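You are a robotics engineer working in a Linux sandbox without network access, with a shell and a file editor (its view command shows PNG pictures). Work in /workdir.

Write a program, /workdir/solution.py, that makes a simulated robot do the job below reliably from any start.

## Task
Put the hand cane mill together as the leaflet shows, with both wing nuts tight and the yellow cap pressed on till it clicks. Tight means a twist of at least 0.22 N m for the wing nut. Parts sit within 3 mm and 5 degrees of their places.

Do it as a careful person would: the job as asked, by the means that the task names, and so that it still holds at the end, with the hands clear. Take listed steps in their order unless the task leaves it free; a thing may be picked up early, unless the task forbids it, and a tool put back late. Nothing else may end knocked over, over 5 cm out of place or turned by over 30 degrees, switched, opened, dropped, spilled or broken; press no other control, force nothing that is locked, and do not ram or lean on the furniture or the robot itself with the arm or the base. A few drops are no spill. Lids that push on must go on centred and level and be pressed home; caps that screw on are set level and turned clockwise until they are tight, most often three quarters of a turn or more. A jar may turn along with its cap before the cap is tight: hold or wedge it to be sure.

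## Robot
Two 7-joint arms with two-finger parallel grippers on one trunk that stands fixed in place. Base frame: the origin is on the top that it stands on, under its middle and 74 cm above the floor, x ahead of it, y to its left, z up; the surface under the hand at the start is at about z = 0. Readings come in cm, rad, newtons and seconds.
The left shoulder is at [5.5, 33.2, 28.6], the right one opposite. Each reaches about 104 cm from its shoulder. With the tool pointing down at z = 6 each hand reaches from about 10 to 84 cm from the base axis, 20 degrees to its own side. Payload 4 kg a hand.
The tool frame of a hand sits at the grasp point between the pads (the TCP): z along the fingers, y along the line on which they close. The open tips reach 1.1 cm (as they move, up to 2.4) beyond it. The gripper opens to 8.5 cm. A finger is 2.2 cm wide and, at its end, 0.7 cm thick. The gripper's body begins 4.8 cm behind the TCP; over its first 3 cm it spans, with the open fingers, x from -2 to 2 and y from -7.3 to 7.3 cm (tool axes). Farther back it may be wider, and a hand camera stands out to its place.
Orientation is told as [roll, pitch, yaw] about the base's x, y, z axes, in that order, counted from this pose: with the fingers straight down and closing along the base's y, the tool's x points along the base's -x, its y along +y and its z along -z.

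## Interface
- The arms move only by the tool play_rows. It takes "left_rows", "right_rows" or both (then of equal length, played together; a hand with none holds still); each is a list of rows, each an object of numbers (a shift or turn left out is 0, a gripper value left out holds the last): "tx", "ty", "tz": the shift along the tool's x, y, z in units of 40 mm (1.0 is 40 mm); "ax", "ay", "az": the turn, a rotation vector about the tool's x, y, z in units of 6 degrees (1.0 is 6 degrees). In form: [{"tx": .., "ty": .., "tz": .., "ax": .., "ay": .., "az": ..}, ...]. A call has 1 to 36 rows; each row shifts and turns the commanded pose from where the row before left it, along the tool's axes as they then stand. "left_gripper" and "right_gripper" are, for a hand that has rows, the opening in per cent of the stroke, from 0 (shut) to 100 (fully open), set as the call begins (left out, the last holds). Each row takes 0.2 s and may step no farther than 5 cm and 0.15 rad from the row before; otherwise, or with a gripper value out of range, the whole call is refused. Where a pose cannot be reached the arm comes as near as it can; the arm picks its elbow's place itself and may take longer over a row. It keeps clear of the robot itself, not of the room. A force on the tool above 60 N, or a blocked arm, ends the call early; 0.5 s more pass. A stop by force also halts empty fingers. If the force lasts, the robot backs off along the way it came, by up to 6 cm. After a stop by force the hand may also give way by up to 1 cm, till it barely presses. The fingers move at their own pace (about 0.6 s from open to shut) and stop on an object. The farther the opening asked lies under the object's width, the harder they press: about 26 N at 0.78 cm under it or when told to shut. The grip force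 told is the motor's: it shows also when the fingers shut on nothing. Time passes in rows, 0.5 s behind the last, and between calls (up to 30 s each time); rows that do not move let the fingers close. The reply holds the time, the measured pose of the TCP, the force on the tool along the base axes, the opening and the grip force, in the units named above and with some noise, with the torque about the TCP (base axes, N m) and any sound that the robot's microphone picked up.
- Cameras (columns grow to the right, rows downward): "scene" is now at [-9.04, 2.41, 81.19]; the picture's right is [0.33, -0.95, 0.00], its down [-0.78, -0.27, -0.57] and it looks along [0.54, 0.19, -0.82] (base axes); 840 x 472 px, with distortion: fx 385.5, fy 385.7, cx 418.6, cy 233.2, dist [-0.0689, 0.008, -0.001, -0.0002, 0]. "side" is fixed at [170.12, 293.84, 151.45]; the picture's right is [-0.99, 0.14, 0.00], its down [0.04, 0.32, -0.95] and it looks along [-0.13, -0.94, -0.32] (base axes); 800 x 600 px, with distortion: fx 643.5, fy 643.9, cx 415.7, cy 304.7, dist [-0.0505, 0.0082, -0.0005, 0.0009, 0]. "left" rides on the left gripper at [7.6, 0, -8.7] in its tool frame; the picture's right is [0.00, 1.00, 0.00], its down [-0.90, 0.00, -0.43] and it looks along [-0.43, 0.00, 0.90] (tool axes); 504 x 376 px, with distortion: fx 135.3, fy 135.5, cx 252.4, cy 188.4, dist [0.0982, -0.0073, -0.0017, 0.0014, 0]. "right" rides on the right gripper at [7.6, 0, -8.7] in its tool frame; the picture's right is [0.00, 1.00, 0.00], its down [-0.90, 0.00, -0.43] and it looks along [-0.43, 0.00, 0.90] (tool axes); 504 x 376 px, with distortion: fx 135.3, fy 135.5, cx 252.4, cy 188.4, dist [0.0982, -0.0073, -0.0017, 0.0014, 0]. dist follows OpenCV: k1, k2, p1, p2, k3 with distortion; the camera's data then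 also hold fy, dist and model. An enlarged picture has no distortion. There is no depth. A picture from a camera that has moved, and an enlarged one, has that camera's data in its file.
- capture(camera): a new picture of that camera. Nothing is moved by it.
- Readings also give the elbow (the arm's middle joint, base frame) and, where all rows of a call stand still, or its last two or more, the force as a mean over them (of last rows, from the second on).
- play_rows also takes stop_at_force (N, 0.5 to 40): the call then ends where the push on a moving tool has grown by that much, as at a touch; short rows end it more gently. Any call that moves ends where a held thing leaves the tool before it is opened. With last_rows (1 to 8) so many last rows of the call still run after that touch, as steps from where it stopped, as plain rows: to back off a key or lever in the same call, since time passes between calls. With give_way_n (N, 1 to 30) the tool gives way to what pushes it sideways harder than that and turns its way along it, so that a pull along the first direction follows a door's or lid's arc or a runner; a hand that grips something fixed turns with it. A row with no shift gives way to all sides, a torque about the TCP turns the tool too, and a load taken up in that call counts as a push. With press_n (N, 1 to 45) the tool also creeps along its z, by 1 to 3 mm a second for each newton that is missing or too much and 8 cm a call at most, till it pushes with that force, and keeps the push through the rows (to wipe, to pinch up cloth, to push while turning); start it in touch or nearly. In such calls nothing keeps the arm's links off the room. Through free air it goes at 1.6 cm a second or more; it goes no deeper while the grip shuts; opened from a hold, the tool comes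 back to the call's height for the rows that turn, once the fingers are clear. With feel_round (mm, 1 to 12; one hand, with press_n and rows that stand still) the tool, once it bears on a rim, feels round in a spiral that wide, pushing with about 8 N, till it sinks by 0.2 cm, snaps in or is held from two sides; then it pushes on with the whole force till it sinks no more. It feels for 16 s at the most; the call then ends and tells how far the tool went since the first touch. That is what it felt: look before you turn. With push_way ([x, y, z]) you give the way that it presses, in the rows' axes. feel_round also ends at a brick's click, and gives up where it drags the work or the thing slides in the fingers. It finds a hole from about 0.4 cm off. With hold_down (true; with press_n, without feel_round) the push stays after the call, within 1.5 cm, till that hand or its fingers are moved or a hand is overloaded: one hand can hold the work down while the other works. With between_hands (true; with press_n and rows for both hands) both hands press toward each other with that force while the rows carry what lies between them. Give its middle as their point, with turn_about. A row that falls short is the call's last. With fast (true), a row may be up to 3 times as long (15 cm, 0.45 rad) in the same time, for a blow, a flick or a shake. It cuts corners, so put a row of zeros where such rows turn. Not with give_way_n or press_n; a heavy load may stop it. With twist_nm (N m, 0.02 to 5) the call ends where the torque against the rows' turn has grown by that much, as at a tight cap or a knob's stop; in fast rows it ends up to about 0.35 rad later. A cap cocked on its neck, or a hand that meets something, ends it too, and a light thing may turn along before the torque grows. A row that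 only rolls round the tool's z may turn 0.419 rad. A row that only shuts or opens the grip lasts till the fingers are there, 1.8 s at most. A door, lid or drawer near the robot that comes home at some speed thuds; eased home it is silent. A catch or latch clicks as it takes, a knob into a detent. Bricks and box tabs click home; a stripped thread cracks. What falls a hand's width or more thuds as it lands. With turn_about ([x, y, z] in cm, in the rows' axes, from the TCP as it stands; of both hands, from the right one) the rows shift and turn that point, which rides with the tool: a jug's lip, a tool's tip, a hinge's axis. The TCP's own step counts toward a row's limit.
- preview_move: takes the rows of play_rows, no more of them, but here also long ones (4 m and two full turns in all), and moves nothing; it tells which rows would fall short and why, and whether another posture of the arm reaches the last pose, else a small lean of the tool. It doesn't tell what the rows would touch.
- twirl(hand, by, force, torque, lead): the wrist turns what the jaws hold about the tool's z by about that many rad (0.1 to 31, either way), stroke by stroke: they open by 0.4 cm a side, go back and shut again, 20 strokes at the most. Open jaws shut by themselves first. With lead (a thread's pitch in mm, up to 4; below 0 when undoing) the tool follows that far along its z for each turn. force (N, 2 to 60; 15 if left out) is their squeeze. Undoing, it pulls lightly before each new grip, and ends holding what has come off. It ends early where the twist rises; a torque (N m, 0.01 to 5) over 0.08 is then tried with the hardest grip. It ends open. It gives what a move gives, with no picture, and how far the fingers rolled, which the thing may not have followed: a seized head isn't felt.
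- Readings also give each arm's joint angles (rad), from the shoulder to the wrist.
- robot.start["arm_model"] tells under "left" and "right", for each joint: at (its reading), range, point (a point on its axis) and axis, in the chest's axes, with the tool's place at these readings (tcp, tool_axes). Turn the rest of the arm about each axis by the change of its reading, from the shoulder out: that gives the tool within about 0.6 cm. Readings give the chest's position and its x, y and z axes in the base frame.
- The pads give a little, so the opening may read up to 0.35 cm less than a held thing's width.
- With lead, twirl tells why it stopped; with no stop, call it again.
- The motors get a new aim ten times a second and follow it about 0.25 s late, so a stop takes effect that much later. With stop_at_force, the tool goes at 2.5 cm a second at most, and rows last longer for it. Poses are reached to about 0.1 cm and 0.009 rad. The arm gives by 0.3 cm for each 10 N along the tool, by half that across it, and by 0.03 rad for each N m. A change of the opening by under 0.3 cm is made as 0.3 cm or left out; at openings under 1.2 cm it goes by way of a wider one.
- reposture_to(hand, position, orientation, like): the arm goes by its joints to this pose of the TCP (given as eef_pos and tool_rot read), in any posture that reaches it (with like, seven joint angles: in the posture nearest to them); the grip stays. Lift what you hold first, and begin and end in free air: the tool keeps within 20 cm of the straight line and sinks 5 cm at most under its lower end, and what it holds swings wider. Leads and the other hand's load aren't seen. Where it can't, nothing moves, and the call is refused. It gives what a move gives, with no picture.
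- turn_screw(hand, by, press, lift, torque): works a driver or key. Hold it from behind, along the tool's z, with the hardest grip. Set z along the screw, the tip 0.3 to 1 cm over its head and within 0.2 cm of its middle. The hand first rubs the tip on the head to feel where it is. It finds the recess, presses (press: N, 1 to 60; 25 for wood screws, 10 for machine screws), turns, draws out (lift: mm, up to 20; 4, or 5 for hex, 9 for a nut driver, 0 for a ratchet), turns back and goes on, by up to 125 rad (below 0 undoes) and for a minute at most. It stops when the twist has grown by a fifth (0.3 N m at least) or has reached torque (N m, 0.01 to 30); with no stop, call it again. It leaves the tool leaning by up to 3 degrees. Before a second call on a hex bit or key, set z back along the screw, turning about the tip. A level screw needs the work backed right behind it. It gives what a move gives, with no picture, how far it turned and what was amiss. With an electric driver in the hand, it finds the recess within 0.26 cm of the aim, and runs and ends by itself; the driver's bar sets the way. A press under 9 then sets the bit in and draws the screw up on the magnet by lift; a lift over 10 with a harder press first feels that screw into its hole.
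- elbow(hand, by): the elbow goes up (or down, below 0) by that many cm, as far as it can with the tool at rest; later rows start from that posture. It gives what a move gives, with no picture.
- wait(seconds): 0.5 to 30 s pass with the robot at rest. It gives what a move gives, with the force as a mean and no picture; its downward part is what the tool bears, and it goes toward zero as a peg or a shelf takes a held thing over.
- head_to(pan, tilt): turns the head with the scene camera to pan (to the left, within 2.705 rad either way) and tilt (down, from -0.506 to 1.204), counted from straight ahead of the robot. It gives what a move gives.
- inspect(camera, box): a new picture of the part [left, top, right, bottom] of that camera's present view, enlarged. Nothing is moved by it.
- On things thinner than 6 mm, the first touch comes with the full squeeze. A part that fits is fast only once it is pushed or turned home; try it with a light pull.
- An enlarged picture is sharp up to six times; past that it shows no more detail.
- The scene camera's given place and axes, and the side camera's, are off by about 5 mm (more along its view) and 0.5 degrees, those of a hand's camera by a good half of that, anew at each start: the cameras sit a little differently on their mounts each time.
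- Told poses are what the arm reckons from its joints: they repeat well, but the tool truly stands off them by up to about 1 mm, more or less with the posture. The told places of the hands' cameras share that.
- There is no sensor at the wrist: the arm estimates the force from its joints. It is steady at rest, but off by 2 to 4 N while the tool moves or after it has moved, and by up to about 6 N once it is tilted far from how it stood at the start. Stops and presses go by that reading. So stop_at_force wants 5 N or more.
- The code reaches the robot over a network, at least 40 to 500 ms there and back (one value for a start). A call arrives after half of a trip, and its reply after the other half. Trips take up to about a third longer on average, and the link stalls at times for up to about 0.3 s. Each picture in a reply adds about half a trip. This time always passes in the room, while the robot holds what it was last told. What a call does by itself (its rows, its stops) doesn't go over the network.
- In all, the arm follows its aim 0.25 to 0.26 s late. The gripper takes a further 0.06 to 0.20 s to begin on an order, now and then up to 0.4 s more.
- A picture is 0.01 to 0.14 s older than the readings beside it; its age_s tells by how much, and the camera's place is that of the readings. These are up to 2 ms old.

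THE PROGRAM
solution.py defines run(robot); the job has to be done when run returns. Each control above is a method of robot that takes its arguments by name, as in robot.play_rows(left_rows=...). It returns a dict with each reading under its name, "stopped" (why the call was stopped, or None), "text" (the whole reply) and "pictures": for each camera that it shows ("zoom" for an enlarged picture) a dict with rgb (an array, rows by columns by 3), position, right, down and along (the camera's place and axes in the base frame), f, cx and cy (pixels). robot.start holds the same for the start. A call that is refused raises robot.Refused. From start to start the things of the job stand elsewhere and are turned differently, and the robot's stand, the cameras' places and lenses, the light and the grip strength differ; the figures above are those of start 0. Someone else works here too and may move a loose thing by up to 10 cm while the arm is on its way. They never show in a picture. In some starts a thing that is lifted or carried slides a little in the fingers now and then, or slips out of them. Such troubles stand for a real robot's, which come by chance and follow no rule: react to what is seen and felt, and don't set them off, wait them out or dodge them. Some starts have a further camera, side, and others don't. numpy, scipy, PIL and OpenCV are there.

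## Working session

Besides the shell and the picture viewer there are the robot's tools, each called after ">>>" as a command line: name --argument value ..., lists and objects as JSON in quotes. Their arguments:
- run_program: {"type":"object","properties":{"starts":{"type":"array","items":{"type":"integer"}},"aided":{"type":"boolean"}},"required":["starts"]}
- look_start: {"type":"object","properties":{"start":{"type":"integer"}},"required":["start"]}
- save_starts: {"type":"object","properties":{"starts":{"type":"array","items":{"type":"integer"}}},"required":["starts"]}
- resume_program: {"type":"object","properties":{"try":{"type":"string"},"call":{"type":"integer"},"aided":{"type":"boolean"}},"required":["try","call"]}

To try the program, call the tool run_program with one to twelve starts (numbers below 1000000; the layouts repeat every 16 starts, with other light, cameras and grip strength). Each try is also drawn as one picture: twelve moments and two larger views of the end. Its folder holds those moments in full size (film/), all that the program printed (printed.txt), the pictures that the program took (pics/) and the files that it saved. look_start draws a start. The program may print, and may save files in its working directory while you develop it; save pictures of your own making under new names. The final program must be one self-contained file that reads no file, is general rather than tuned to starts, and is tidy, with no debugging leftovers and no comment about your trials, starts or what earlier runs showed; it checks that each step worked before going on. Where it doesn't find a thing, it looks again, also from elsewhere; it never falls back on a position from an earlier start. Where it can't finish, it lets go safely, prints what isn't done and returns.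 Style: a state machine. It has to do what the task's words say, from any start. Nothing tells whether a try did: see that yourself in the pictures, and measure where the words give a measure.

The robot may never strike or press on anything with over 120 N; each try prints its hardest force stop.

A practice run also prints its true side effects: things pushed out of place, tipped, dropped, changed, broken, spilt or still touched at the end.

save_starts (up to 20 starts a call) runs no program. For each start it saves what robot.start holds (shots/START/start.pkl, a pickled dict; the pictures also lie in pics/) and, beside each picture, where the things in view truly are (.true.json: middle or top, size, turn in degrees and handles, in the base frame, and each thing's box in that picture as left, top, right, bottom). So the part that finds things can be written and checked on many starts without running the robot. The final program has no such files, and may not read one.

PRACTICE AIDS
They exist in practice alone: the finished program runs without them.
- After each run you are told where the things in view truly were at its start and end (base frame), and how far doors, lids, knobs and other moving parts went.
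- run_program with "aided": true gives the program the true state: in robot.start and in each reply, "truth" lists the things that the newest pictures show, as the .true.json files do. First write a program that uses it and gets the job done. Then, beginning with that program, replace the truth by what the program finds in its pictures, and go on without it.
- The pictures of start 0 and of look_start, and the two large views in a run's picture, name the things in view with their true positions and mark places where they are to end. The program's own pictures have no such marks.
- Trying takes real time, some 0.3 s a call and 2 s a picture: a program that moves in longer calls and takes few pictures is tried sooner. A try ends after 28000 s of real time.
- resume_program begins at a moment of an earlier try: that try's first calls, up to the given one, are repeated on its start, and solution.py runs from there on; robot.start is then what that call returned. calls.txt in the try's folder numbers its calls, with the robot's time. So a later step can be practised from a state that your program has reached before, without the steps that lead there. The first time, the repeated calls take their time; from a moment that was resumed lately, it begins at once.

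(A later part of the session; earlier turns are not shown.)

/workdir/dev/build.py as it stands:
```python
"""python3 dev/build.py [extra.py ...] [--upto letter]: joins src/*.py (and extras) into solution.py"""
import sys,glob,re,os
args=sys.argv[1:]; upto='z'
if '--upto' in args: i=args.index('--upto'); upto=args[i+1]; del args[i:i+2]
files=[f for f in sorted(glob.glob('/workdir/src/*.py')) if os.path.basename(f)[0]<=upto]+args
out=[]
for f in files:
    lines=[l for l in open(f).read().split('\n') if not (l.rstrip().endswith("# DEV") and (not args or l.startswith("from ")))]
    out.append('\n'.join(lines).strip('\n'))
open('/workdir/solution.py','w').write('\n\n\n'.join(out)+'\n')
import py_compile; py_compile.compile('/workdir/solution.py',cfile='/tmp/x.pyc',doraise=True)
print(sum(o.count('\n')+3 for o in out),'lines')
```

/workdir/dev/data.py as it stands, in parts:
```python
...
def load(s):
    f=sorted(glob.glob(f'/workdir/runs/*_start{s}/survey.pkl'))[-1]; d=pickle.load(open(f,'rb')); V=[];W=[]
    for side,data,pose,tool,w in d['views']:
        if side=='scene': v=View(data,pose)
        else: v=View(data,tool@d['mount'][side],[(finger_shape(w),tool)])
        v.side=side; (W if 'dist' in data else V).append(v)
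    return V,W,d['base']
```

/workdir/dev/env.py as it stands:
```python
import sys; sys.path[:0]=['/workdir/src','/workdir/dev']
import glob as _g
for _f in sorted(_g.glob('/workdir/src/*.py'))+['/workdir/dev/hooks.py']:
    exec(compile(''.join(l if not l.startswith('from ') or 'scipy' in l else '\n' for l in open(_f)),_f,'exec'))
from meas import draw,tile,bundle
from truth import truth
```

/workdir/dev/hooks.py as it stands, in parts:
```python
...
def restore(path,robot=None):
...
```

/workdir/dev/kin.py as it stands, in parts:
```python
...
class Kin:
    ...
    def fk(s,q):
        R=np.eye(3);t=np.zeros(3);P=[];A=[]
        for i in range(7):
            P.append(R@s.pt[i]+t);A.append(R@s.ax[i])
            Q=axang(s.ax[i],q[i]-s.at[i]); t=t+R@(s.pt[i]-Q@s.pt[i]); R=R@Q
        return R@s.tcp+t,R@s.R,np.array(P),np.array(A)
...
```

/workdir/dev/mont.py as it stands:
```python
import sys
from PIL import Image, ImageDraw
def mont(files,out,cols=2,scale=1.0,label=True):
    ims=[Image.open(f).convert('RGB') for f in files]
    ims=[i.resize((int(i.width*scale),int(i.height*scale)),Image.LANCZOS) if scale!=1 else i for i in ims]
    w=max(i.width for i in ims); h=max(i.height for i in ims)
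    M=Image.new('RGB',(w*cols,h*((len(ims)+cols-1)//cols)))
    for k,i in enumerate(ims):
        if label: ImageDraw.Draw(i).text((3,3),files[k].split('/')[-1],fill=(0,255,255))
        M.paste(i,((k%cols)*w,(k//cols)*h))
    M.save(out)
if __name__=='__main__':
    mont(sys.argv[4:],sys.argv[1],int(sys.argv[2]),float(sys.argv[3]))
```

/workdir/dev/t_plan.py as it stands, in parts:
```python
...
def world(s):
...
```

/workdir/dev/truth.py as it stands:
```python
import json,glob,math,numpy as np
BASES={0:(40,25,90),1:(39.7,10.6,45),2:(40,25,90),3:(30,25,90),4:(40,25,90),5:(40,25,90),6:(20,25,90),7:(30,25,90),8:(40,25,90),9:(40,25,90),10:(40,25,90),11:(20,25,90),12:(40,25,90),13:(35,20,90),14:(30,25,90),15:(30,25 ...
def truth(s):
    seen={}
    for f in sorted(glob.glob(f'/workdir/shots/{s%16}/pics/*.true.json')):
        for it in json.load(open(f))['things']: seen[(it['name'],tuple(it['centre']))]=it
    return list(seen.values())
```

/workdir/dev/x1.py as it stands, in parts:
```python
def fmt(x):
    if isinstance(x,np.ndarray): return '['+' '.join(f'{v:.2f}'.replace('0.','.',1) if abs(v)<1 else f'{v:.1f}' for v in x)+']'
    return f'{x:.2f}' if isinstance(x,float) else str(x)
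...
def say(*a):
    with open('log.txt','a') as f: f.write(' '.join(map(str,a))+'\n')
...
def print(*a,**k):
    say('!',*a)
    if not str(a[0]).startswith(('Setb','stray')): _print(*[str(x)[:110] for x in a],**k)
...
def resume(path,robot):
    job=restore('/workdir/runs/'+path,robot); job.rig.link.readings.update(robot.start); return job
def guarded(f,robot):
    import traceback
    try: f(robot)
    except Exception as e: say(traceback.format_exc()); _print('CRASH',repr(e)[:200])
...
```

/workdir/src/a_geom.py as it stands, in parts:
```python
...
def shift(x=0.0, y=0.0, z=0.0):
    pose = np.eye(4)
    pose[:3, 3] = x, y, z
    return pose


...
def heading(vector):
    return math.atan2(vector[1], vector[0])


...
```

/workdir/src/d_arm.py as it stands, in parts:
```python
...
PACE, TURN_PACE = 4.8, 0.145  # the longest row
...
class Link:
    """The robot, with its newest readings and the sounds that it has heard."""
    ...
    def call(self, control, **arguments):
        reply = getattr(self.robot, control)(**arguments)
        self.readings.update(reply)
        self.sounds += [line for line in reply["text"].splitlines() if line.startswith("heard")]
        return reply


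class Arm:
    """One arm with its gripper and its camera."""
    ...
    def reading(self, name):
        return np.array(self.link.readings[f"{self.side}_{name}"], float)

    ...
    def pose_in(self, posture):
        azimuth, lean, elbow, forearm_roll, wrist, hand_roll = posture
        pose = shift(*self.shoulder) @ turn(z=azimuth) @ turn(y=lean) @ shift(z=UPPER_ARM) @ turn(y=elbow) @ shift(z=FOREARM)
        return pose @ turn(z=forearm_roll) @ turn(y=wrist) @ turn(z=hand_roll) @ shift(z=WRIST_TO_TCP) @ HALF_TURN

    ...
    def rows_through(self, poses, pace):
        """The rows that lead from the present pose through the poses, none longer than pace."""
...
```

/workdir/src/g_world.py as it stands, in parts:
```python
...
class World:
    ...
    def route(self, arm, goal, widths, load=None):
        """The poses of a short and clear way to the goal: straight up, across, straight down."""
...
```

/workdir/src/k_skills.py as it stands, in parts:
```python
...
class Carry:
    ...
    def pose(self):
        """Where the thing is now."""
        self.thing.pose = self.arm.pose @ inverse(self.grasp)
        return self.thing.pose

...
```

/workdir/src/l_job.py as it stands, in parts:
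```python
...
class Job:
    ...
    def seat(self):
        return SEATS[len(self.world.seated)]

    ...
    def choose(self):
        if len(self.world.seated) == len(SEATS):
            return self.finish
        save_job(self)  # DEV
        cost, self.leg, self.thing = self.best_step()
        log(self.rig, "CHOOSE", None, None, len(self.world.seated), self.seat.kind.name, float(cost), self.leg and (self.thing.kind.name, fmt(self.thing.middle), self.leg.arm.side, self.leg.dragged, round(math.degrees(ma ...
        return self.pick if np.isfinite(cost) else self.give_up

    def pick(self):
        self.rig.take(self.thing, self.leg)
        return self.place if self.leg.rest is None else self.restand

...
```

```bash
cd /workdir && ls runs/034_start15 | head -5; grep -n -m12 -B3 "strayed" runs/034_start15/log.txt | cut -c1-330 | head -40; echo; sed -n '/^35[0-9] /,/^37[0-9] /p' runs/034_start11/log.txt | cut -c1-260 | head -30
```

```text
044_views.pkl
046_sight.jpg
046_sight.pkl
050_check.jpg
050_check.pkl
32-88 lower False 0.07
33-91 sits 0.97 [.02 -.04 .15 -.14 -.07 .92]
34-91 CHOOSE 3 cane guide 0.54 ('cane guide', '[43.2 72.3 4.5]', 'left', False, 20, 0, None) 249.50
35:! strayed [-32.52   3.18 -22.64] [-0.09  0.31 -0.52] [-3.06 -0.32 -1.55  1.3  -0.31  1.85  0.48] (array([0.75, 0.97, 0.93, 0.11, 1.57, 0.31]), np.float64(0.43165301030963876))
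36-! Setback: the left arm did not get there (None)
37-94 CHOOSE 3 cane guide 0.54 ('cane guide', '[43.2 72.3 4.5]', 'left', False, 20, 0, None) 261.60
38:! strayed [-32.26   3.19 -22.57] [-0.09  0.32 -0.51] [-3.06 -0.34 -1.52  1.31 -0.34  1.85  0.51] (array([0.75, 0.97, 0.93, 0.11, 1.57, 0.31]), np.float64(0.43165301030963876))
39-! Setback: the left arm did not get there (None)
40-95 CHOOSE 3 cane guide 0.54 ('cane guide', '[43.2 72.3 4.5]', 'left', False, 20, 0, None) 263.50
41:! strayed [-32.03   3.19 -22.61] [-0.08  0.32 -0.51] [-3.06 -0.29 -1.63  1.31 -0.27  1.82  0.43] (array([0.75, 0.97, 0.93, 0.11, 1.57, 0.31]), np.float64(0.43165301030963876))
42-! Setback: the left arm did not get there (None)
43-96 CHOOSE 3 cane guide 0.54 ('cane guide', '[43.2 72.3 4.5]', 'left', False, 20, 0, None) 265.40
44:! strayed [-31.71   3.24 -22.71] [-0.07  0.32 -0.5 ] [-3.06 -0.3  -1.61  1.3  -0.28  1.82  0.45] (array([0.75, 0.97, 0.93, 0.11, 1.57, 0.31]), np.float64(0.43165301030963876))
45-! Setback: the left arm did not get there (None)
46-97 CHOOSE 3 cane guide 0.54 ('cane guide', '[43.2 72.3 4.5]', 'left', False, 20, 0, None) 267.30
47:! strayed [-31.43   3.18 -22.81] [-0.06  0.32 -0.49] [-3.06 -0.3  -1.63  1.3  -0.27  1.81  0.44] (array([0.75, 0.97, 0.93, 0.11, 1.57, 0.31]), np.float64(0.43165301030963876))
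48-! Setback: the left arm did not get there (None)
49-98 CHOOSE 3 cane guide 0.54 ('cane guide', '[43.2 72.3 4.5]', 'left', False, 20, 0, None) 269.20
50:! strayed [-31.16   3.17 -22.82] [-0.06  0.32 -0.49] [-3.06 -0.37 -1.51  1.29 -0.36  1.84  0.55] (array([0.75, 0.97, 0.93, 0.11, 1.57, 0.31]), np.float64(0.43165301030963876))
51-! Setback: the left arm did not get there (None)
52-99 CHOOSE 3 cane guide 0.54 ('cane guide', '[43.2 72.3 4.5]', 'left', False, 20, 0, None) 271.20
53:! strayed [-30.95   3.15 -22.89] [-0.06  0.32 -0.49] [-3.07 -0.38 -1.52  1.29 -0.36  1.84  0.54] (array([0.75, 0.97, 0.93, 0.11, 1.57, 0.31]), np.float64(0.43165301030963876))
54-! Setback: the left arm did not get there (None)
55-100 CHOOSE 3 cane guide 0.54 ('cane guide', '[43.2 72.3 4.5]', 'left', False, 20, 0, None) 273.00
56:! strayed [-30.82   3.09 -23.01] [-0.05  0.33 -0.48] [-3.06 -0.38 -1.52  1.29 -0.36  1.84  0.55] (array([0.75, 0.97, 0.93, 0.11, 1.57, 0.31]), np.float64(0.43165301030963876))
57-! Setback: the left arm did not get there (None)
58-101 CHOOSE 3 cane guide 0.54 ('cane guide', '[43.2 72.3 4.5]', 'left', False, 20, 0, None) 274.90
59:! strayed [-30.67   3.09 -23.08] [-0.05  0.33 -0.48] [-3.07 -0.38 -1.52  1.29 -0.36  1.84  0.55] (array([0.75, 0.97, 0.93, 0.11, 1.57, 0.31]), np.float64(0.43165301030963876))
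60-! Setback: the left arm did not get there (None)
61-102 CHOOSE 3 cane guide 0.54 ('cane guide', '[43.2 72.3 4.5]', 'left', False, 20, 0, None) 276.80
62:! strayed [-30.47   3.13 -23.12] [-0.05  0.33 -0.47] [-3.06 -0.33 -1.62  1.29 -0.3   1.81  0.47] (array([0.75, 0.97, 0.93, 0.11, 1.57, 0.31]), np.float64(0.43165301030963876))
63-! Setback: the left arm did not get there (None)
64-103 CHOOSE 3 cane guide 0.54 ('cane guide', '[43.2 72.3 4.5]', 'left', False, 20, 0, None) 278.80
65:! strayed [-30.17   3.06 -23.23] [-0.03  0.34 -0.47] [-3.06 -0.36 -1.56  1.28 -0.34  1.81  0.52] (array([0.75, 0.97, 0.93, 0.11, 1.57, 0.31]), np.float64(0.43165301030963876))
66-! Setback: the left arm did not get there (None)
67-104 CHOOSE 3 cane guide 0.54 ('cane guide', '[43.2 72.3 4.5]', 'left', False, 20, 0, None) 280.60
68:! strayed [-30.09   3.06 -23.25] [-0.03  0.34 -0.47] [-3.06 -0.36 -1.57  1.28 -0.34  1.81  0.52] (array([0.75, 0.97, 0.93, 0.11, 1.57, 0.31]), np.float64(0.43165301030963876))

352 line 3 [-.05 .04 .04 -.27 .33 -.22]
353 lower True 0.02
356 sits 0.70 [.04 .04 .05 -.55 .01 .56]
356 CHOOSE 7 plate 3.96 ('plate', '[36.4 25.0 .70]', 'left', False, 20, 0, None) 630.30
358 sight 0.93 [.08 .08 -.00 -.00 .00 .07]
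359 down [-.02 -.01 -.03 -.01 -.66 .03]
362 check 0.95 [-.02 .02 .07 -.42 -.10 .11] 4.39 -6.00
363 * 646.0 heard: thud, thud, thud
363 * 646.0 stopped in row 12 (left hand): the held thing left the tool; the commanded pose is now the measured one
! strayed [-0.07 -3.89 -3.25] [0.   0.01 0.  ] [ 0.9  -0.05  0.02  1.98  0.23  1.47  0.64] (array([-0.98, -0.09,  2.13,  0.2 ,  1.39,  0.53]), np.float64(0.39176336932875166))
! Setback: the left arm did not get there (stopped in row 12 (left hand): the held thing left the tool; the commanded pose is now the measured one)
364 * 652.5 heard: thud, thud, thud, thud
366 seek 0.00 [23.8 23.9 .00] ['plate']
368 seek 0.00 [31.0 25.0 .00] ['plate']
370 seek 0.00 [7.0 25.0 -.00] ['plate']
```

View /workdir/start0/pics/000_scene.png

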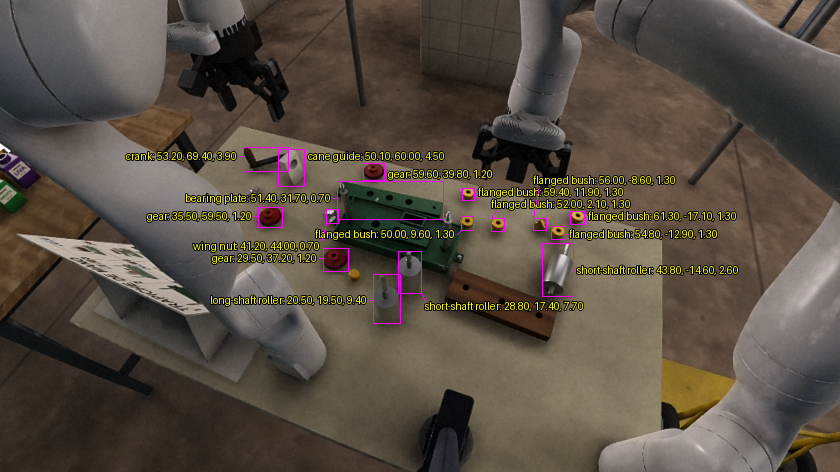

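```bash
cd /workdir && ls runs/034_start11 | grep -v -E "^[0-9]+_|^job" ; ls runs/034_start11/film; sed -n '360,366p' runs/034_start11/calls.txt | cut -c1-300; python3 - <<'E'
exec(open('/workdir/dev/env.py').read())
class FR: pass
r=FR(); r.start=pickle.load(open('/workdir/shots/11/start.pkl','rb'))
job=restore('/workdir/runs/034_start11/job356.pkl',r)
for t in job.world.things: print(t.kind.name,t.middle,round(math.degrees(heading(t.pose[:3,0]))),t.rest)
print(job.world.top)
E
```

```text
calls.txt
film
film.png
log.txt
pics
printed.txt
solution.py
00_0s.png
01_21s.png
02_54s.png
03_110s.png
04_155s.png
05_205s.png
06_277s.png
07_344s.png
08_426s.png
09_529s.png
10_659s.png
11_785s.png
360 641.3 s play_rows
361 642.7 s play_rows
362 642.8 s inspect
363 646.0 s play_rows
364 652.5 s play_rows
365 659.5 s play_rows
366 659.6 s inspect
base [20.813 24.981  2.5  ] 90 0
rack [13.807 -6.472  2.5  ] 75 0
leaflet [-5.407 59.277 13.5  ] -180 0
plate [36.435 24.972  0.7  ] 90 0
crank [20.159 47.433  1.4  ] -68 0
bush [39.986  7.603  1.   ] -1 1
bush [36.343 -7.559  1.5  ] -1 0
cap [33.259 71.134  1.1  ] -5 0
gear [19.891 63.549  1.2  ] 16 0
gear [36.96  49.056  1.2  ] 3 0
gear [24.459 79.357  1.2  ] 1 0
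wing nut [28.397 45.839  0.681] -78 1
wing nut [43.007 40.844  0.681] 111 1
bush [ 42.201 -24.233   1.   ] -2 1
bush [19.963 24.982  4.8  ] 15 0
bush [19.956 19.482  4.8  ] 75 0
bush [19.971 30.482  4.8  ] 14 0
cane guide [24.46  22.226  7.7  ] 90 0
long roller [19.963 24.982 11.5  ] 153 0
short roller [19.956 19.482 11.5  ] -11 0
short roller [19.971 30.482 11.5  ] 165 0
[[ 44.793  39.623]
 [ 34.39   71.667]
 [ 34.214  71.942]
 [ 26.484  80.89 ]
 [ 26.121  81.277]
 [ 25.686  81.581]
 [ 25.197  81.788]
 [ 24.675  81.888]
 [ 24.144  81.877]
 [  1.886  80.28 ]
 [ -0.002  50.01 ]
 [ -0.071   0.01 ]
 [  6.783 -16.991]
 [ 14.499 -19.102]
 [ 37.118 -21.986]
 [ 37.379 -21.98 ]
 [ 37.63  -21.907]
 [ 37.853 -21.771]
 [ 38.033 -21.583]
 [ 41.559 -15.841]
 [ 41.658 -15.599]
 [ 41.692 -15.34 ]]
```

```bash
cd /workdir && python3 dev/mont.py /tmp/m.png 2 0.75 runs/034_start11/film/09_529s.png runs/034_start11/film/10_659s.png runs/034_start11/362_check.jpg runs/034_start11/pics/$(ls runs/034_start11/pics | grep "366.*png" | head -1)
```

```text
Traceback (most recent call last):
  File "/workdir/dev/mont.py", line 13, in <module>
    mont(sys.argv[4:],sys.argv[1],int(sys.argv[2]),float(sys.argv[3]))
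    ~~~~^^^^^^^^^^^^^^^^^^^^^^^^^^^^^^^^^^^^^^^^^^^^^^^^^^^^^^^^^^^^^^
  File "/workdir/dev/mont.py", line 4, in mont
    ims=[Image.open(f).convert('RGB') for f in files]
         ~~~~~~~~~~^^^
IsADirectoryError: [Errno 21] Is a directory: 'runs/034_start11/pics/'
```

View /tmp/m.png

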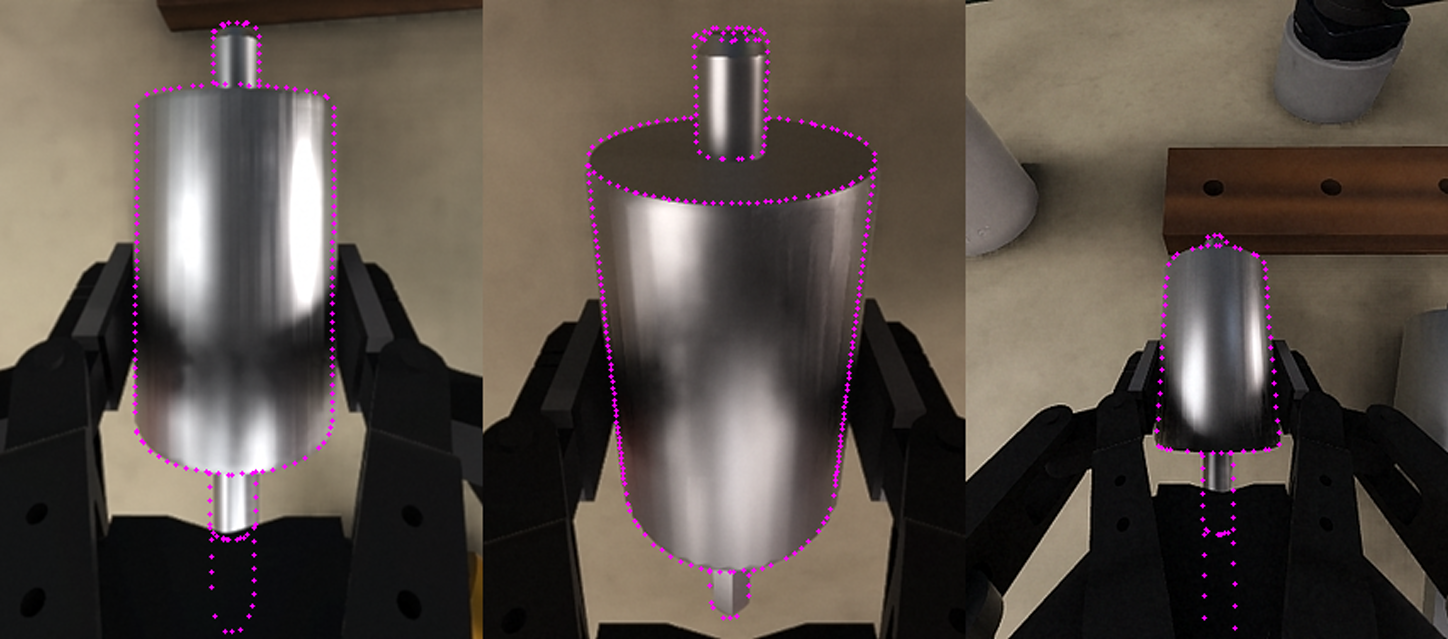

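```bash
cd /workdir && ls runs/034_start11/pics | tail -40 | tr '\n' ' '; python3 dev/mont.py /tmp/m.png 2 0.7 runs/034_start11/film/09_529s.png runs/034_start11/film/10_659s.png runs/034_start11/362_check.jpg runs/034_start11/film/11_785s.png
```

```text
410_zoom.json 410_zoom.png 412_zoom.json 412_zoom.png 415_zoom.json 415_zoom.png 417_zoom.json 417_zoom.png 421_zoom.json 421_zoom.png 423_zoom.json 423_zoom.png 426_zoom.json 426_zoom.png 428_zoom.json 428_zoom.png 430_zoom.json 430_zoom.png 433_zoom.json 433_zoom.png 436_zoom.json 436_zoom.png 438_zoom.json 438_zoom.png 440_zoom.json 440_zoom.png 442_zoom.json 442_zoom.png 444_zoom.json 444_zoom.png 446_zoom.json 446_zoom.png 448_zoom.json 448_zoom.png 451_zoom.json 451_zoom.png 454_zoom.json 454_zoom.png 456_zoom.json 456_zoom.png 
```

View /tmp/m.png

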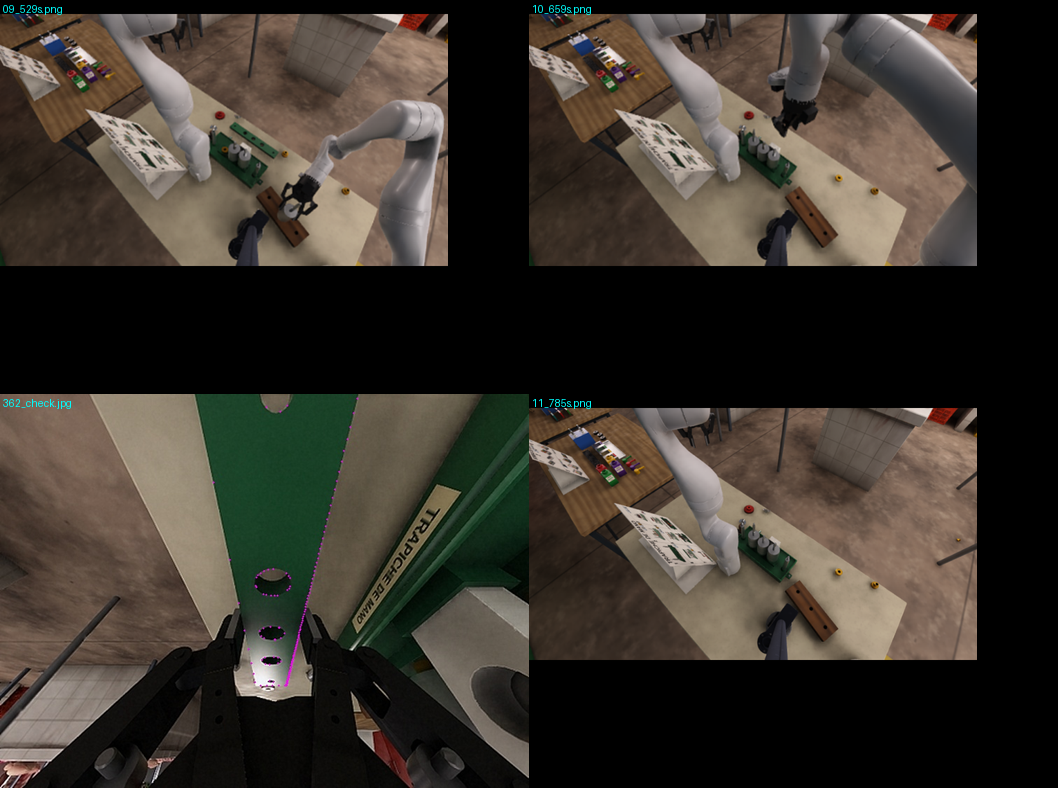

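```bash
cd /workdir && cat dev/r.py; cat > /tmp/e.py <<'E'
JOB='034_start11/job356.pkl'
def run(robot):
    def f(robot):
        job=resume(JOB,robot); job.choose(); job.pick(); rig=job.rig; c=rig.carry; arm=c.arm
        goal=shift(z=job.seat.gates[0]+2.0)@c.leg.end@c.grasp
        rows=arm.rows_through(rig.world.route(arm,goal,[4.4,4.4],c.thing),PACE)
        for i in range(0,len(rows),2):
            r=rig.link.call('play_rows',left_rows=rows[i:i+2])
            say(i,fmt(arm.pose[:3,3]),fmt(arm.reading('contact_force')),arm.width,fmt(arm.reading('elbow')),fmt(arm.reading('joint angles')),r['stopped'])
            if r['stopped']: break
            if i>=6: rig.link.call('capture',camera='scene')
    guarded(f,robot)
E
python3 dev/build.py dev/hooks.py /tmp/e.py
```

```text
def run(robot):
    def f(robot):
        job=resume(JOB,robot); job.run(job.choose)
    guarded(f,robot)
1858 lines
```

>>> resume_program --try "034_start11" --call 356

```text
start 11: the program crashed; ended at 630 s after 0 calls; force stops 0; side effects: none; picture: runs/035_start11/film.png
truly, at the start (base frame, cm): flanged bush middle [40.8, -15.5, 1.3], turned -111.0 degrees; flanged bush middle [30.8, 32.7, 1.3], turned -104.0 degrees; flanged bush middle [36.4, -7.6, 1.3], turned 23.0 degrees; flanged bush middle [37.3, -21.1, 1.3], turned 5.0 degrees; flanged bush middle [40.1, 7.6, 1.3], turned -146.0 degrees; flanged bush middle [26.7, 7.7, 1.3], turned -75.0 degrees; short-shaft roller middle [25.2, -18.5, 2.6], turned 75.0 degrees; gear middle [37.0, 49.1, 1.2], turned 165.0 degrees; long-shaft roller middle [31.7, -7.9, 2.6], turned -126.0 degrees; gear middle [20.0, 63.7, 1.2], turned 154.0 degrees; short-shaft roller middle [6.7, 18.5, 7.7], turned -147.0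 degrees; gear middle [24.5, 79.5, 1.2], turned 175.0 degrees; bearing plate middle [36.5, 25.0, 0.7], turned 90.0 degrees; crank middle [20.6, 46.6, 3.9], turned -68.0 degrees; cane guide middle [9.8, 65.7, 4.5], turned 159.0 degrees; wing nut middle [28.4, 45.9, 0.7], turned -78.0 degrees
truly, at the end (base frame, cm): 
Traceback (most recent call last):
  File "solution.py", line 1856, in run
    guarded(f,robot)
    ^^^^^^^
NameError: name 'guarded' is not defined
```

```bash
cd /workdir && ls /tmp/e.py && python3 dev/build.py dev/hooks.py dev/x1.py /tmp/e.py
```

```text
/tmp/e.py
1890 lines
```

>>> resume_program --try "034_start11" --call 356

```text
start 11: the program ran to its end; ended at 654 s after 21 calls; force stops 0; side effects: trapiche plate is still touched; picture: runs/036_start11/film.png
truly, at the start (base frame, cm): flanged bush middle [40.8, -15.5, 1.3], turned -111.0 degrees; flanged bush middle [30.8, 32.7, 1.3], turned -104.0 degrees; flanged bush middle [36.4, -7.6, 1.3], turned 23.0 degrees; flanged bush middle [37.3, -21.1, 1.3], turned 5.0 degrees; flanged bush middle [40.1, 7.6, 1.3], turned -146.0 degrees; flanged bush middle [26.7, 7.7, 1.3], turned -75.0 degrees; short-shaft roller middle [25.2, -18.5, 2.6], turned 75.0 degrees; gear middle [37.0, 49.1, 1.2], turned 165.0 degrees; long-shaft roller middle [31.7, -7.9, 2.6], turned -126.0 degrees; gear middle [20.0, 63.7, 1.2], turned 154.0 degrees; short-shaft roller middle [6.7, 18.5, 7.7], turned -147.0 degrees; gear middle [24.5, 79.5, 1.2], turned 175.0 degrees; bearing plate middle [36.5, 25.0, 0.7], turned 90.0 degrees; crank middle [20.6, 46.6, 3.9], turned -68.0 degrees; cane guide middle [9.8, 65.7, 4.5], turned 159.0 degrees; wing nut middle [28.4, 45.9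, 0.7], turned -78.0 degrees
truly, at the end (base frame, cm):
```

```bash
cd /workdir && d=$(ls -d runs/* | tail -1); echo $d; cat $d/log.txt | cut -c1-220; ls $d/pics
```

```text
runs/036_start11
356 CHOOSE 7 plate 3.96 ('plate', '[36.4 25.0 .70]', 'left', False, 20, 0, None) 630.40
358 sight 0.93 [.08 .08 -.00 .00 -.00 .14]
359 down [.06 .02 -.06 -.11 .38 -.26]
362 check 0.96 [-.04 -.04 .09 -.30 -.10 .07] 4.39 -5.60
0 [36.6 23.5 13.7] [-.90 -1.1 -5.6] 4.39 [18.8 22.0 67.1] [.74 .41 .22 2.1 .28 .88 .84] None
2 [36.6 23.5 21.8] [-.60 -.70 -5.3] 4.39 [14.5 25.9 69.2] [.74 .26 .20 1.9 .27 1.1 .89] None
4 [36.6 23.5 30.0] [-.20 -.60 -4.7] 4.39 [11.6 28.6 70.1] [.74 .17 .19 1.8 .27 1.4 .95] None
6 [36.6 23.5 30.0] [-.60 -.60 -4.8] 4.39 [11.6 28.6 70.1] [.74 .17 .19 1.8 .27 1.4 .95] None
8 [27.9 22.1 30.3] [.40 -.10 -5.1] 4.39 [7.1 32.5 70.6] [.85 .02 .09 1.9 .25 1.5 .74] None
10 [20.0 23.4 30.0] [-.30 .50 -5.5] 4.39 [3.6 37.2 70.4] [.93 -.11 -.04 2.1 .20 1.5 .56] None
12 [20.1 23.4 30.0] [-1.1 .70 -5.6] 4.39 [3.6 37.1 70.4] [.93 -.11 -.03 2.1 .20 1.5 .56] None
14 [20.0 23.4 27.1] [-.60 -1.8 -3.8] 4.39 [4.4 36.0 70.5] [.93 -.08 -.04 2.1 .20 1.4 .54] None
16 [20.0 23.4 27.1] [-.90 -1.8 -4.0] 4.39 [4.4 36.0 70.5] [.93 -.08 -.04 2.1 .20 1.4 .54] None
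397_zoom.json
397_zoom.png
399_zoom.json
399_zoom.png
403_zoom.json
403_zoom.png
408_scene.json
408_scene.png
410_scene.json
410_scene.png
412_scene.json
412_scene.png
414_scene.json
414_scene.png
416_scene.json
416_scene.png
418_scene.json
418_scene.png
```

```bash
cd /workdir && for s in 0 4 8 10 11; do echo "== $s"; awk '/CHOOSE/{p=($3=="3")} p' runs/034_start$s/log.txt | cut -c1-150 | grep -v -E " (down|line) " | head -22; done
```

```text
== 0
105 CHOOSE 3 cane guide 0.03 ('cane guide', '[50.1 60.0 4.5]', 'left', False, 0, 0, None) 305.30
108 sight 0.85 [.06 .04 .00 .00 .00 .25]
112 check 0.91 [-.08 -.02 .08 -.53 1.6 .32] 2.20 -0.90
114 check 0.96 [.05 -.01 -.00 .44 -.81 -.47] 2.20 -1.10
114 aim 0.78 [-.02 .00 -.07 .00 .00 .31]
116 lower True 1.40
118 check 0.97 [-.01 .00 -.00 -.05 .49 -.10] 2.20 -1.20
118 aim 0.77 [.01 .00 -.05 .00 -.00 .21]
120 lower True -0.01
123 sits 0.98 [-.01 .00 -.04 .96 .02 .85]
== 4
145 CHOOSE 3 cane guide 0.03 ('cane guide', '[51.1 65.0 4.5]', 'left', False, 0, 0, None) 362.00
147 sight 0.85 [-.02 -.04 -.00 .00 .00 .33]
151 check 0.97 [-.11 -.03 .13 -.10 .61 .12] 2.21 -1.00
153 check 0.96 [.02 .01 -.01 .07 -.00 -.29] 2.21 -1.30
153 aim 0.79 [-.05 -.03 -.09 .00 -.00 .27]
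158 lower True 1.36
160 check 0.96 [-.00 .00 -.00 .41 .30 .09] 2.21 -0.50
160 aim 0.78 [-.03 -.02 -.06 .00 -.00 .20]
165 lower True 1.35
168 lower True 1.35
171 lower True 1.35
174 lower True 1.35
178 lower True 1.35
181 lower True -0.06
184 sits 0.97 [-.01 -.12 -.08 .96 .03 -.05]
== 8
103 CHOOSE 3 cane guide 0.48 ('cane guide', '[34.9 53.9 4.5]', 'left', False, 20, 0, None) 281.20
107 sight 0.80 [-.04 .08 -.00 -.00 .00 -.68]
111 check 0.96 [-.01 .02 .14 -.21 .54 -.12] 2.20 -2.10
113 check 0.97 [.02 -.00 -.02 -.02 .20 .06] 2.20 -1.60
113 aim 0.82 [-.07 .05 .00 -.00 -.00 -.50]
118 lower True -0.12
121 sits 0.97 [.01 .02 -.18 -.87 .13 .91]
== 10
82 CHOOSE 3 cane guide 0.03 ('cane guide', '[61.2 66.8 4.5]', 'left', False, 0, 0, None) 210.10
84 sight 0.94 [-.04 -.05 -.00 .00 -.00 .47]
88 check 0.93 [-.07 .01 .04 .21 .44 -.02] 2.20 -0.60
91 check 0.92 [.02 .02 .01 -.14 .10 .20] 2.20 0.30
91 aim 0.81 [-.06 .04 .04 -.00 .00 -.09]
94 lower True 1.32
96 check 0.93 [-.01 .00 -.00 .06 .54 -.13] 2.20 -0.90
96 aim 0.78 [-.07 .04 .00 -.00 .00 -.10]
99 lower True 1.35
104 lower True 1.35
107 lower True 1.34
113 lower True 1.33
116 lower True 1.32
119 lower True 1.33
121 check 0.94 [.00 .00 -.01 .17 .13 -.10] 2.20 -0.90
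121 aim 0.79 [-.06 .03 .01 -.00 .00 -.07]
126 lower True -0.08
129 sits 0.97 [.08 -.11 -.08 -.03 -.08 -.31]
== 11
85 CHOOSE 3 cane guide 1.02 ('cane guide', '[9.7 65.6 4.5]', 'left', False, 22, 0, None) 210.30
89 sight 0.88 [.05 .05 -.00 -.00 .00 -.85]
93 check 0.85 [-.06 .06 .08 -.12 1.0 -.41] 4.99 -2.10
95 check 0.93 [.06 -.02 -.02 -.11 -.84 -.12] 4.99 -1.40
95 aim 0.86 [-.05 .01 -.02 .00 -.00 .21]
97 lower True -0.03
100 sits 0.98 [-.03 -.02 -.03 .07 .89 -.01]
```

```bash
cd /workdir && for s in 0 4 8 10; do echo "== $s"; awk '/CHOOSE/{p=($3=="7")} p' runs/034_start$s/log.txt | cut -c1-130 | grep -v -E " (down|sight) " | tail -n 24; done
```

```text
== 0
286 check 0.77 [-.02 -.03 .09 .03 .25 .11] 4.40 -5.00
288 check 0.76 [.02 -.00 -.01 -.03 -.27 -.01] 4.40 -4.10
288 aim 0.74 [.06 .07 -.01 -.00 -.00 -.31]
292 line 3 [.00 .06 .03 .08 .03 .33]
293 lower False 3.97
294 check 0.71 [-.01 .01 -.01 .05 .12 -.01] 4.40 -3.10
294 aim 0.77 [.06 .02 .01 .00 -.00 -.64]
295 line 1 [.02 .01 .01 .30 .26 .65]
296 lower True 1.27
298 check 0.69 [.00 .00 .01 -.02 -.41 .00] 4.40 -5.10
298 aim 0.78 [.11 .01 .03 .00 -.00 -.69]
302 line 3 [.06 -.03 -.07 -.01 .06 .62]
303 lower True 2.67
305 line 1 [.04 .03 .07 -.21 .06 .62]
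306 lower True 2.67
308 line 1 [-.04 .01 .04 -.01 .06 .62]
309 lower True 2.68
314 line 3 [.06 .02 -.05 -.21 .06 .52]
315 lower True 1.27
317 line 1 [.02 -.01 .05 -.01 .06 .52]
318 lower True 1.28
321 line 2 [.04 .01 .03 -.21 .06 .52]
322 lower True -0.13
325 sits 0.73 [-.08 -.08 -.05 -.50 -.01 .54]
== 4
243 CHOOSE 7 plate 2.94 ('plate', '[57.6 30.4 .70]', 'left', False, 20, 0, None) 529.50
249 check 0.78 [-.01 -.03 .10 -.05 .29 .02] 4.41 -5.30
251 check 0.77 [.00 -.02 .00 .01 .02 .19] 4.41 -4.90
251 aim 0.79 [.03 .11 -.03 .00 -.00 -.24]
255 line 3 [.01 .03 -.04 .41 .21 .18]
256 lower False 4.07
257 check 0.70 [-.01 .02 -.01 .03 .16 -.09] 4.41 -4.90
257 aim 0.70 [-.07 .00 .10 .00 .00 -.01]
258 line 1 [-.02 .03 -.01 .57 .21 .05]
259 lower False -0.18
262 sits 0.73 [-.04 .08 -.13 -.25 .20 .01]
== 8
178 CHOOSE 7 plate 3.24 ('plate', '[54.4 25.1 .70]', 'left', False, 20, 0, None) 448.40
185 check 0.81 [.00 -.05 .07 .02 .23 .01] 4.40 -3.40
187 check 0.78 [.01 -.01 -.00 .06 -.14 .05] 4.40 -2.40
187 aim 0.80 [.11 .14 -.02 .00 -.00 -.23]
191 line 3 [.10 -.05 -.03 .30 -.09 -.12]
192 lower False 4.10
193 check 0.67 [-.01 -.01 -.01 .02 .20 .12] 4.40 -2.50
193 aim 0.74 [-.03 .06 .21 .00 .00 -.21]
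194 line 1 [-.03 -.01 -.04 .49 .16 -.18]
195 lower False -0.27
198 sits 0.72 [.02 .03 -.21 -.27 -.05 -.04]
== 10
185 check 0.95 [.05 -.07 .02 .20 .44 -.14] 4.40 -6.70
187 check 0.93 [.01 -.01 -.03 -.18 -.03 .09] 4.40 -4.60
187 aim 0.00 [.00 .00 .00 -.00 .00 .00]
188 line 1 [.01 -.03 .06 -.32 -.04 -.06]
189 lower False 4.01
190 check 0.93 [-.00 -.00 .00 -.11 .01 .10] 4.40 -3.40
190 aim 0.71 [.11 -.07 -.01 -.00 .00 -.20]
194 line 3 [-.07 -.01 -.09 -.33 .10 .08]
195 lower True 0.78
197 check 0.92 [-.13 .01 .07 -.20 9.1 .39] 4.40 -5.40
197 aim 0.77 [.07 .20 -.01 -.00 -.00 .18]
200 line 3 [-.03 .04 .05 .32 -.19 .02]
201 lower True 2.61
206 line 3 [.04 .05 -.00 .32 -.19 .02]
207 lower True 2.77
209 line 1 [-.04 -.00 .09 .22 -.20 .02]
210 lower True 2.79
212 line 1 [.01 .02 .03 .32 -.19 .02]
213 lower True 2.79
215 line 1 [-.01 -.01 .01 .32 -.19 .02]
216 lower True 1.38
218 line 1 [-.03 -.01 -.07 .32 -.19 .02]
219 lower False -0.02
222 sits 0.89 [-.03 -.29 .13 -1.1 1.1 -.83]
```

```bash
cd /workdir && for s in 4 8; do echo "== $s"; awk '/CHOOSE/{p=($3=="11"||$3=="12")} p' runs/034_start$s/log.txt | cut -c1-170 | grep -E " (stroke|sits|lower|aim)|^!" | head -n 16; done; cat dev/kin.py | head -30
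```

```text
== 4
332 lower False 0.02
343 aim 0.78 [-.11 .02 -.05 -.00 -.00 -.12]
345 lower False 0.63
351 stroke None 3.15 0.75 1.68 [.03 .12 -.02] [.90 3.0 -.50]
406 stroke stopped in row 16 (left hand): the torque grew by the amount 2.12 6.09 1.55 [-.06 .23 .02] [.40 .20 -.10]
410 stroke stopped in row 3 (left hand): the torque grew by the amount  0.22 6.12 1.55 [.06 .04 .02] [1.4 -1.2 .70]
413 sits 0.73 [.14 -.22 .43 -.18 .55 39.5]
! Setback: the wing nut is not where it was
! Setback: the wing nut is not where it was
! Setback: the wing nut is not where it was
! Setback: the wing nut is not where it was
! Setback: the wing nut is not where it was
! Setback: the wing nut is not where it was
! Setback: the wing nut is not where it was
! Setback: the wing nut is not where it was
! Setback: the wing nut is not where it was
== 8
262 lower False -0.04
273 aim 0.80 [.03 -.03 -.12 -.00 -.00 -.01]
275 lower True 0.73
281 stroke None 3.15 0.75 1.68 [.03 .07 -.05] [-2.0 2.6 .60]
336 stroke stopped in row 19 (left hand): the torque grew by the amount 2.36 6.12 1.52 [.01 .02 .10] [.80 -1.2 .80]
340 stroke stopped in row 2 (left hand): the torque grew by the amount  0.07 6.14 1.56 [.03 .05 .03] [-.10 -1.7 1.4]
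343 sits 0.72 [-.05 -.17 .56 .76 .71 37.5]
! Setback: the wing nut sits too high
! Setback: the wing nut is not in the fingers
410 lower False 0.07
425 lower False 0.19
438 aim 0.69 [.04 .02 -.05 -.00 -.00 -.03]
440 lower True 1.29
442 aim 0.63 [.02 .06 -.05 .00 -.00 -.04]
444 lower True 1.58
448 lower True 1.55
import numpy as np, math, pickle
from scipy.spatial.transform import Rotation as Rot
def axang(a,t):
    K=np.array([[0,-a[2],a[1]],[a[2],0,-a[0]],[-a[1],a[0],0]]); return np.eye(3)+math.sin(t)*K+(1-math.cos(t))*K@K
class Kin:
    def __init__(s,start,side):
        m=start['arm_model'][side]; A=np.array(start['chest axes']).T; c=np.array(start['chest position'])
        s.at=np.array(m['at']); s.lim=np.array(m['range']); s.pt=np.array(m['point'])@A.T+c; s.ax=np.array(m['axis'])@A.T
        s.ax/=np.linalg.norm(s.ax,axis=1)[:,None]
        s.tcp=A@np.array(m['tcp'])+c; s.R=A@np.array(m['tool_axes']).T
    def fk(s,q):
        R=np.eye(3);t=np.zeros(3);P=[];A=[]
        for i in range(7):
            P.append(R@s.pt[i]+t);A.append(R@s.ax[i])
            Q=axang(s.ax[i],q[i]-s.at[i]); t=t+R@(s.pt[i]-Q@s.pt[i]); R=R@Q
        return R@s.tcp+t,R@s.R,np.array(P),np.array(A)
    def ik(s,P,R,q,n=60):
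        q=np.array(q,float)
        for _ in range(n):
            p,r,pt,ax=s.fk(q)
            e=np.r_[(P-p)/30,Rot.from_matrix(R@r.T).as_rotvec()]
            if np.abs(e).max()<1e-4: break
            J=np.r_[np.cross(ax,p-pt).T/30,ax.T]; J[:,2]=0
            d=J.T@np.linalg.solve(J@J.T+1e-3*np.eye(6),e); q+=d*min(1,0.5/np.abs(d).max())
        return q,np.abs(e).max()
if __name__=='__main__':
    d=pickle.load(open('/workdir/shots/0/start.pkl','rb'))
    np.set_printoptions(precision=3,suppress=True)
    for side in('left','right'):
        k=Kin(d,side); p,r,pt,ax=k.fk(np.zeros(7)); print(side,p,r,np.c_[pt,ax],sep='\n')
```

```bash
cd /workdir && python3 dev/mont.py /tmp/m.png 2 0.8 runs/034_start4/413_sits.jpg runs/034_start8/343_sits.jpg; python3 - <<'E'
exec(open('/workdir/dev/env.py').read())
from kin import Kin
class FR: pass
for s in (0,15):
  r=FR(); r.start=pickle.load(open(f'/workdir/shots/{s}/start.pkl','rb'))
  for side in ('left','right'):
    arm=Arm(Link(r),side); k=Kin(r.start,side); p=np.array([0.5,0.3,1.4,0.4,1.2,0.7]); T=arm.pose_in(p); sg=arm.sign
    for s5 in (1,-1):
        q=[-sg*p[0],p[1],0,p[2],s5*sg*p[3],p[4],sg*p[5]]; P,R,_,_=k.fk(q)
        print(s,side,s5,np.abs(P-T[:3,3]).max().round(2),np.abs(R-T[:3,:3]).max().round(3))
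print(k.lim)
E
```

```text
0 left 1 0.11 0.0
0 left -1 19.83 0.637
0 right 1 0.11 0.0
0 right -1 19.61 0.637
15 left 1 0.13 0.0
15 left -1 19.84 0.637
15 right 1 0.11 0.0
15 right -1 19.62 0.637
[[-3.054  3.054]
 [-2.199  2.199]
 [-3.054  3.054]
 [ 0.035  2.531]
 [-3.054  3.054]
 [-2.042  2.042]
 [-3.054  3.054]]
```

View /tmp/m.png

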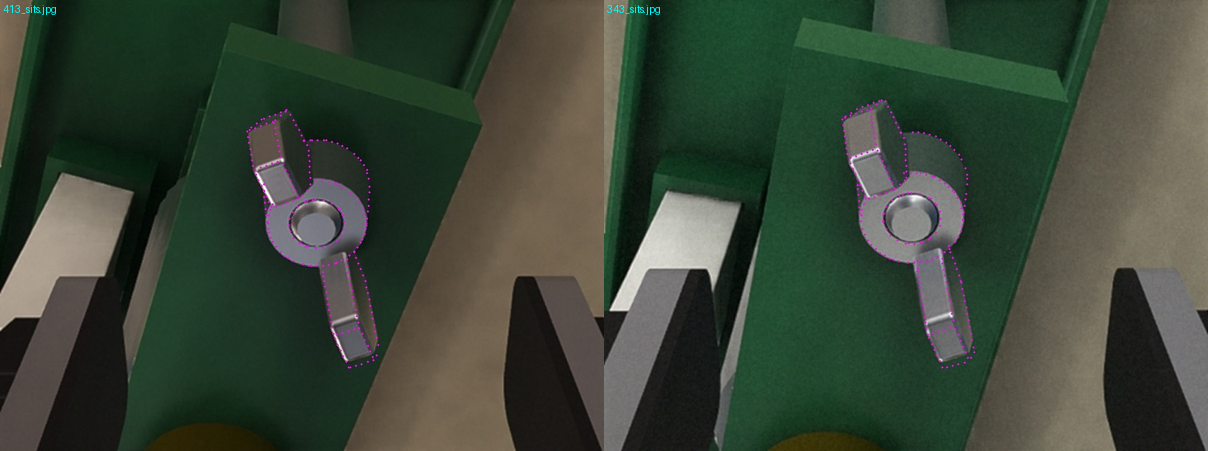

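```bash
cd /workdir && for s in 0 4 8; do echo "== $s"; grep -n -A5 "CHOOSE.*'wing nut'.*True" runs/034_start$s/log.txt | cut -c1-150 | head -n 14; done; ls runs/034_start0/*sight.jpg | tail -30 | tr '\n' ' '
```

```text
== 0
7:48 CHOOSE 0 bush 12.12 ('wing nut', '[41.2 44.0 .68]', 'left', True, 20, 1, 1) 164.10
8-50 sight 0.75 [.02 -.08 .00 .00 -.00 3.7]
9-51 down [.04 .03 .05 .22 -.35 .41]
10-56 sight 0.02 [-.02 -.13 -.00 -.00 .00 -3.1]
11-! Setback: the wing nut is not where it was
12-58 seek 0.00 [33.4 48.5 .00] []
== 4
3:37 CHOOSE 0 bush 18.12 ('wing nut', '[49.5 37.2 .68]', 'left', True, 20, 1, 1) 114.50
4-39 sight 0.73 [-.19 -.12 .00 .00 -.00 1.5]
5-40 down [-.05 -.04 -.07 .18 .04 .02]
6-45 sight 0.07 [-1.4 .98 -.00 .00 -.00 8.1]
7-! Setback: the wing nut is not where it was
8-49 seek 0.00 [49.6 46.2 .00] []
9:49 CHOOSE 0 bush 17.25 ('wing nut', '[48.9 39.0 .68]', 'left', True, 20, 1, 1) 142.30
10-51 sight 0.39 [-.10 .29 -.00 .00 -.00 -5.3]
11-! Setback: the wing nut is not where it was
12-55 seek 0.00 [48.9 39.0 .00] []
13:55 CHOOSE 0 bush 17.76 ('wing nut', '[48.6 39.1 .68]', 'left', True, 20, 1, 1) 157.60
14-57 sight 0.38 [.16 .40 -.00 -.00 -.00 -26.0]
15-! Setback: the wing nut is not where it was
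16-59 seek 0.00 [48.6 39.1 .00] []
== 8
runs/034_start0/056_sight.jpg runs/034_start0/061_sight.jpg runs/034_start0/076_sight.jpg runs/034_start0/091_sight.jpg runs/034_start0/108_sight.jpg runs/034_start0/126_sight.jpg runs/034_start0/140_sight.jpg runs/034_start0/156_sight.jpg runs/034_start0/244_sight.jpg runs/034_start0/246_sight.jpg runs/034_start0/263_sight.jpg runs/034_start0/265_sight.jpg runs/034_start0/282_sight.jpg runs/034_start0/328_sight.jpg runs/034_start0/347_sight.jpg runs/034_start0/369_sight.jpg runs/034_start0/373_sight.jpg runs/034_start0/391_sight.jpg runs/034_start0/395_sight.jpg runs/034_start0/399_sight.jpg runs/034_start0/403_sight.jpg runs/034_start0/407_sight.jpg runs/034_start0/411_sight.jpg runs/034_start0/415_sight.jpg runs/034_start0/419_sight.jpg runs/034_start0/423_sight.jpg runs/034_start0/427_sight.jpg runs/034_start0/431_sight.jpg runs/034_start0/435_sight.jpg runs/034_start0/439_sight.jpg 
```

```bash
cd /workdir && python3 dev/mont.py /tmp/m.png 2 0.7 runs/034_start0/050_sight.jpg runs/034_start4/039_sight.jpg runs/034_start0/056_sight.jpg runs/034_start4/045_sight.jpg
```

```text
(no output)
```

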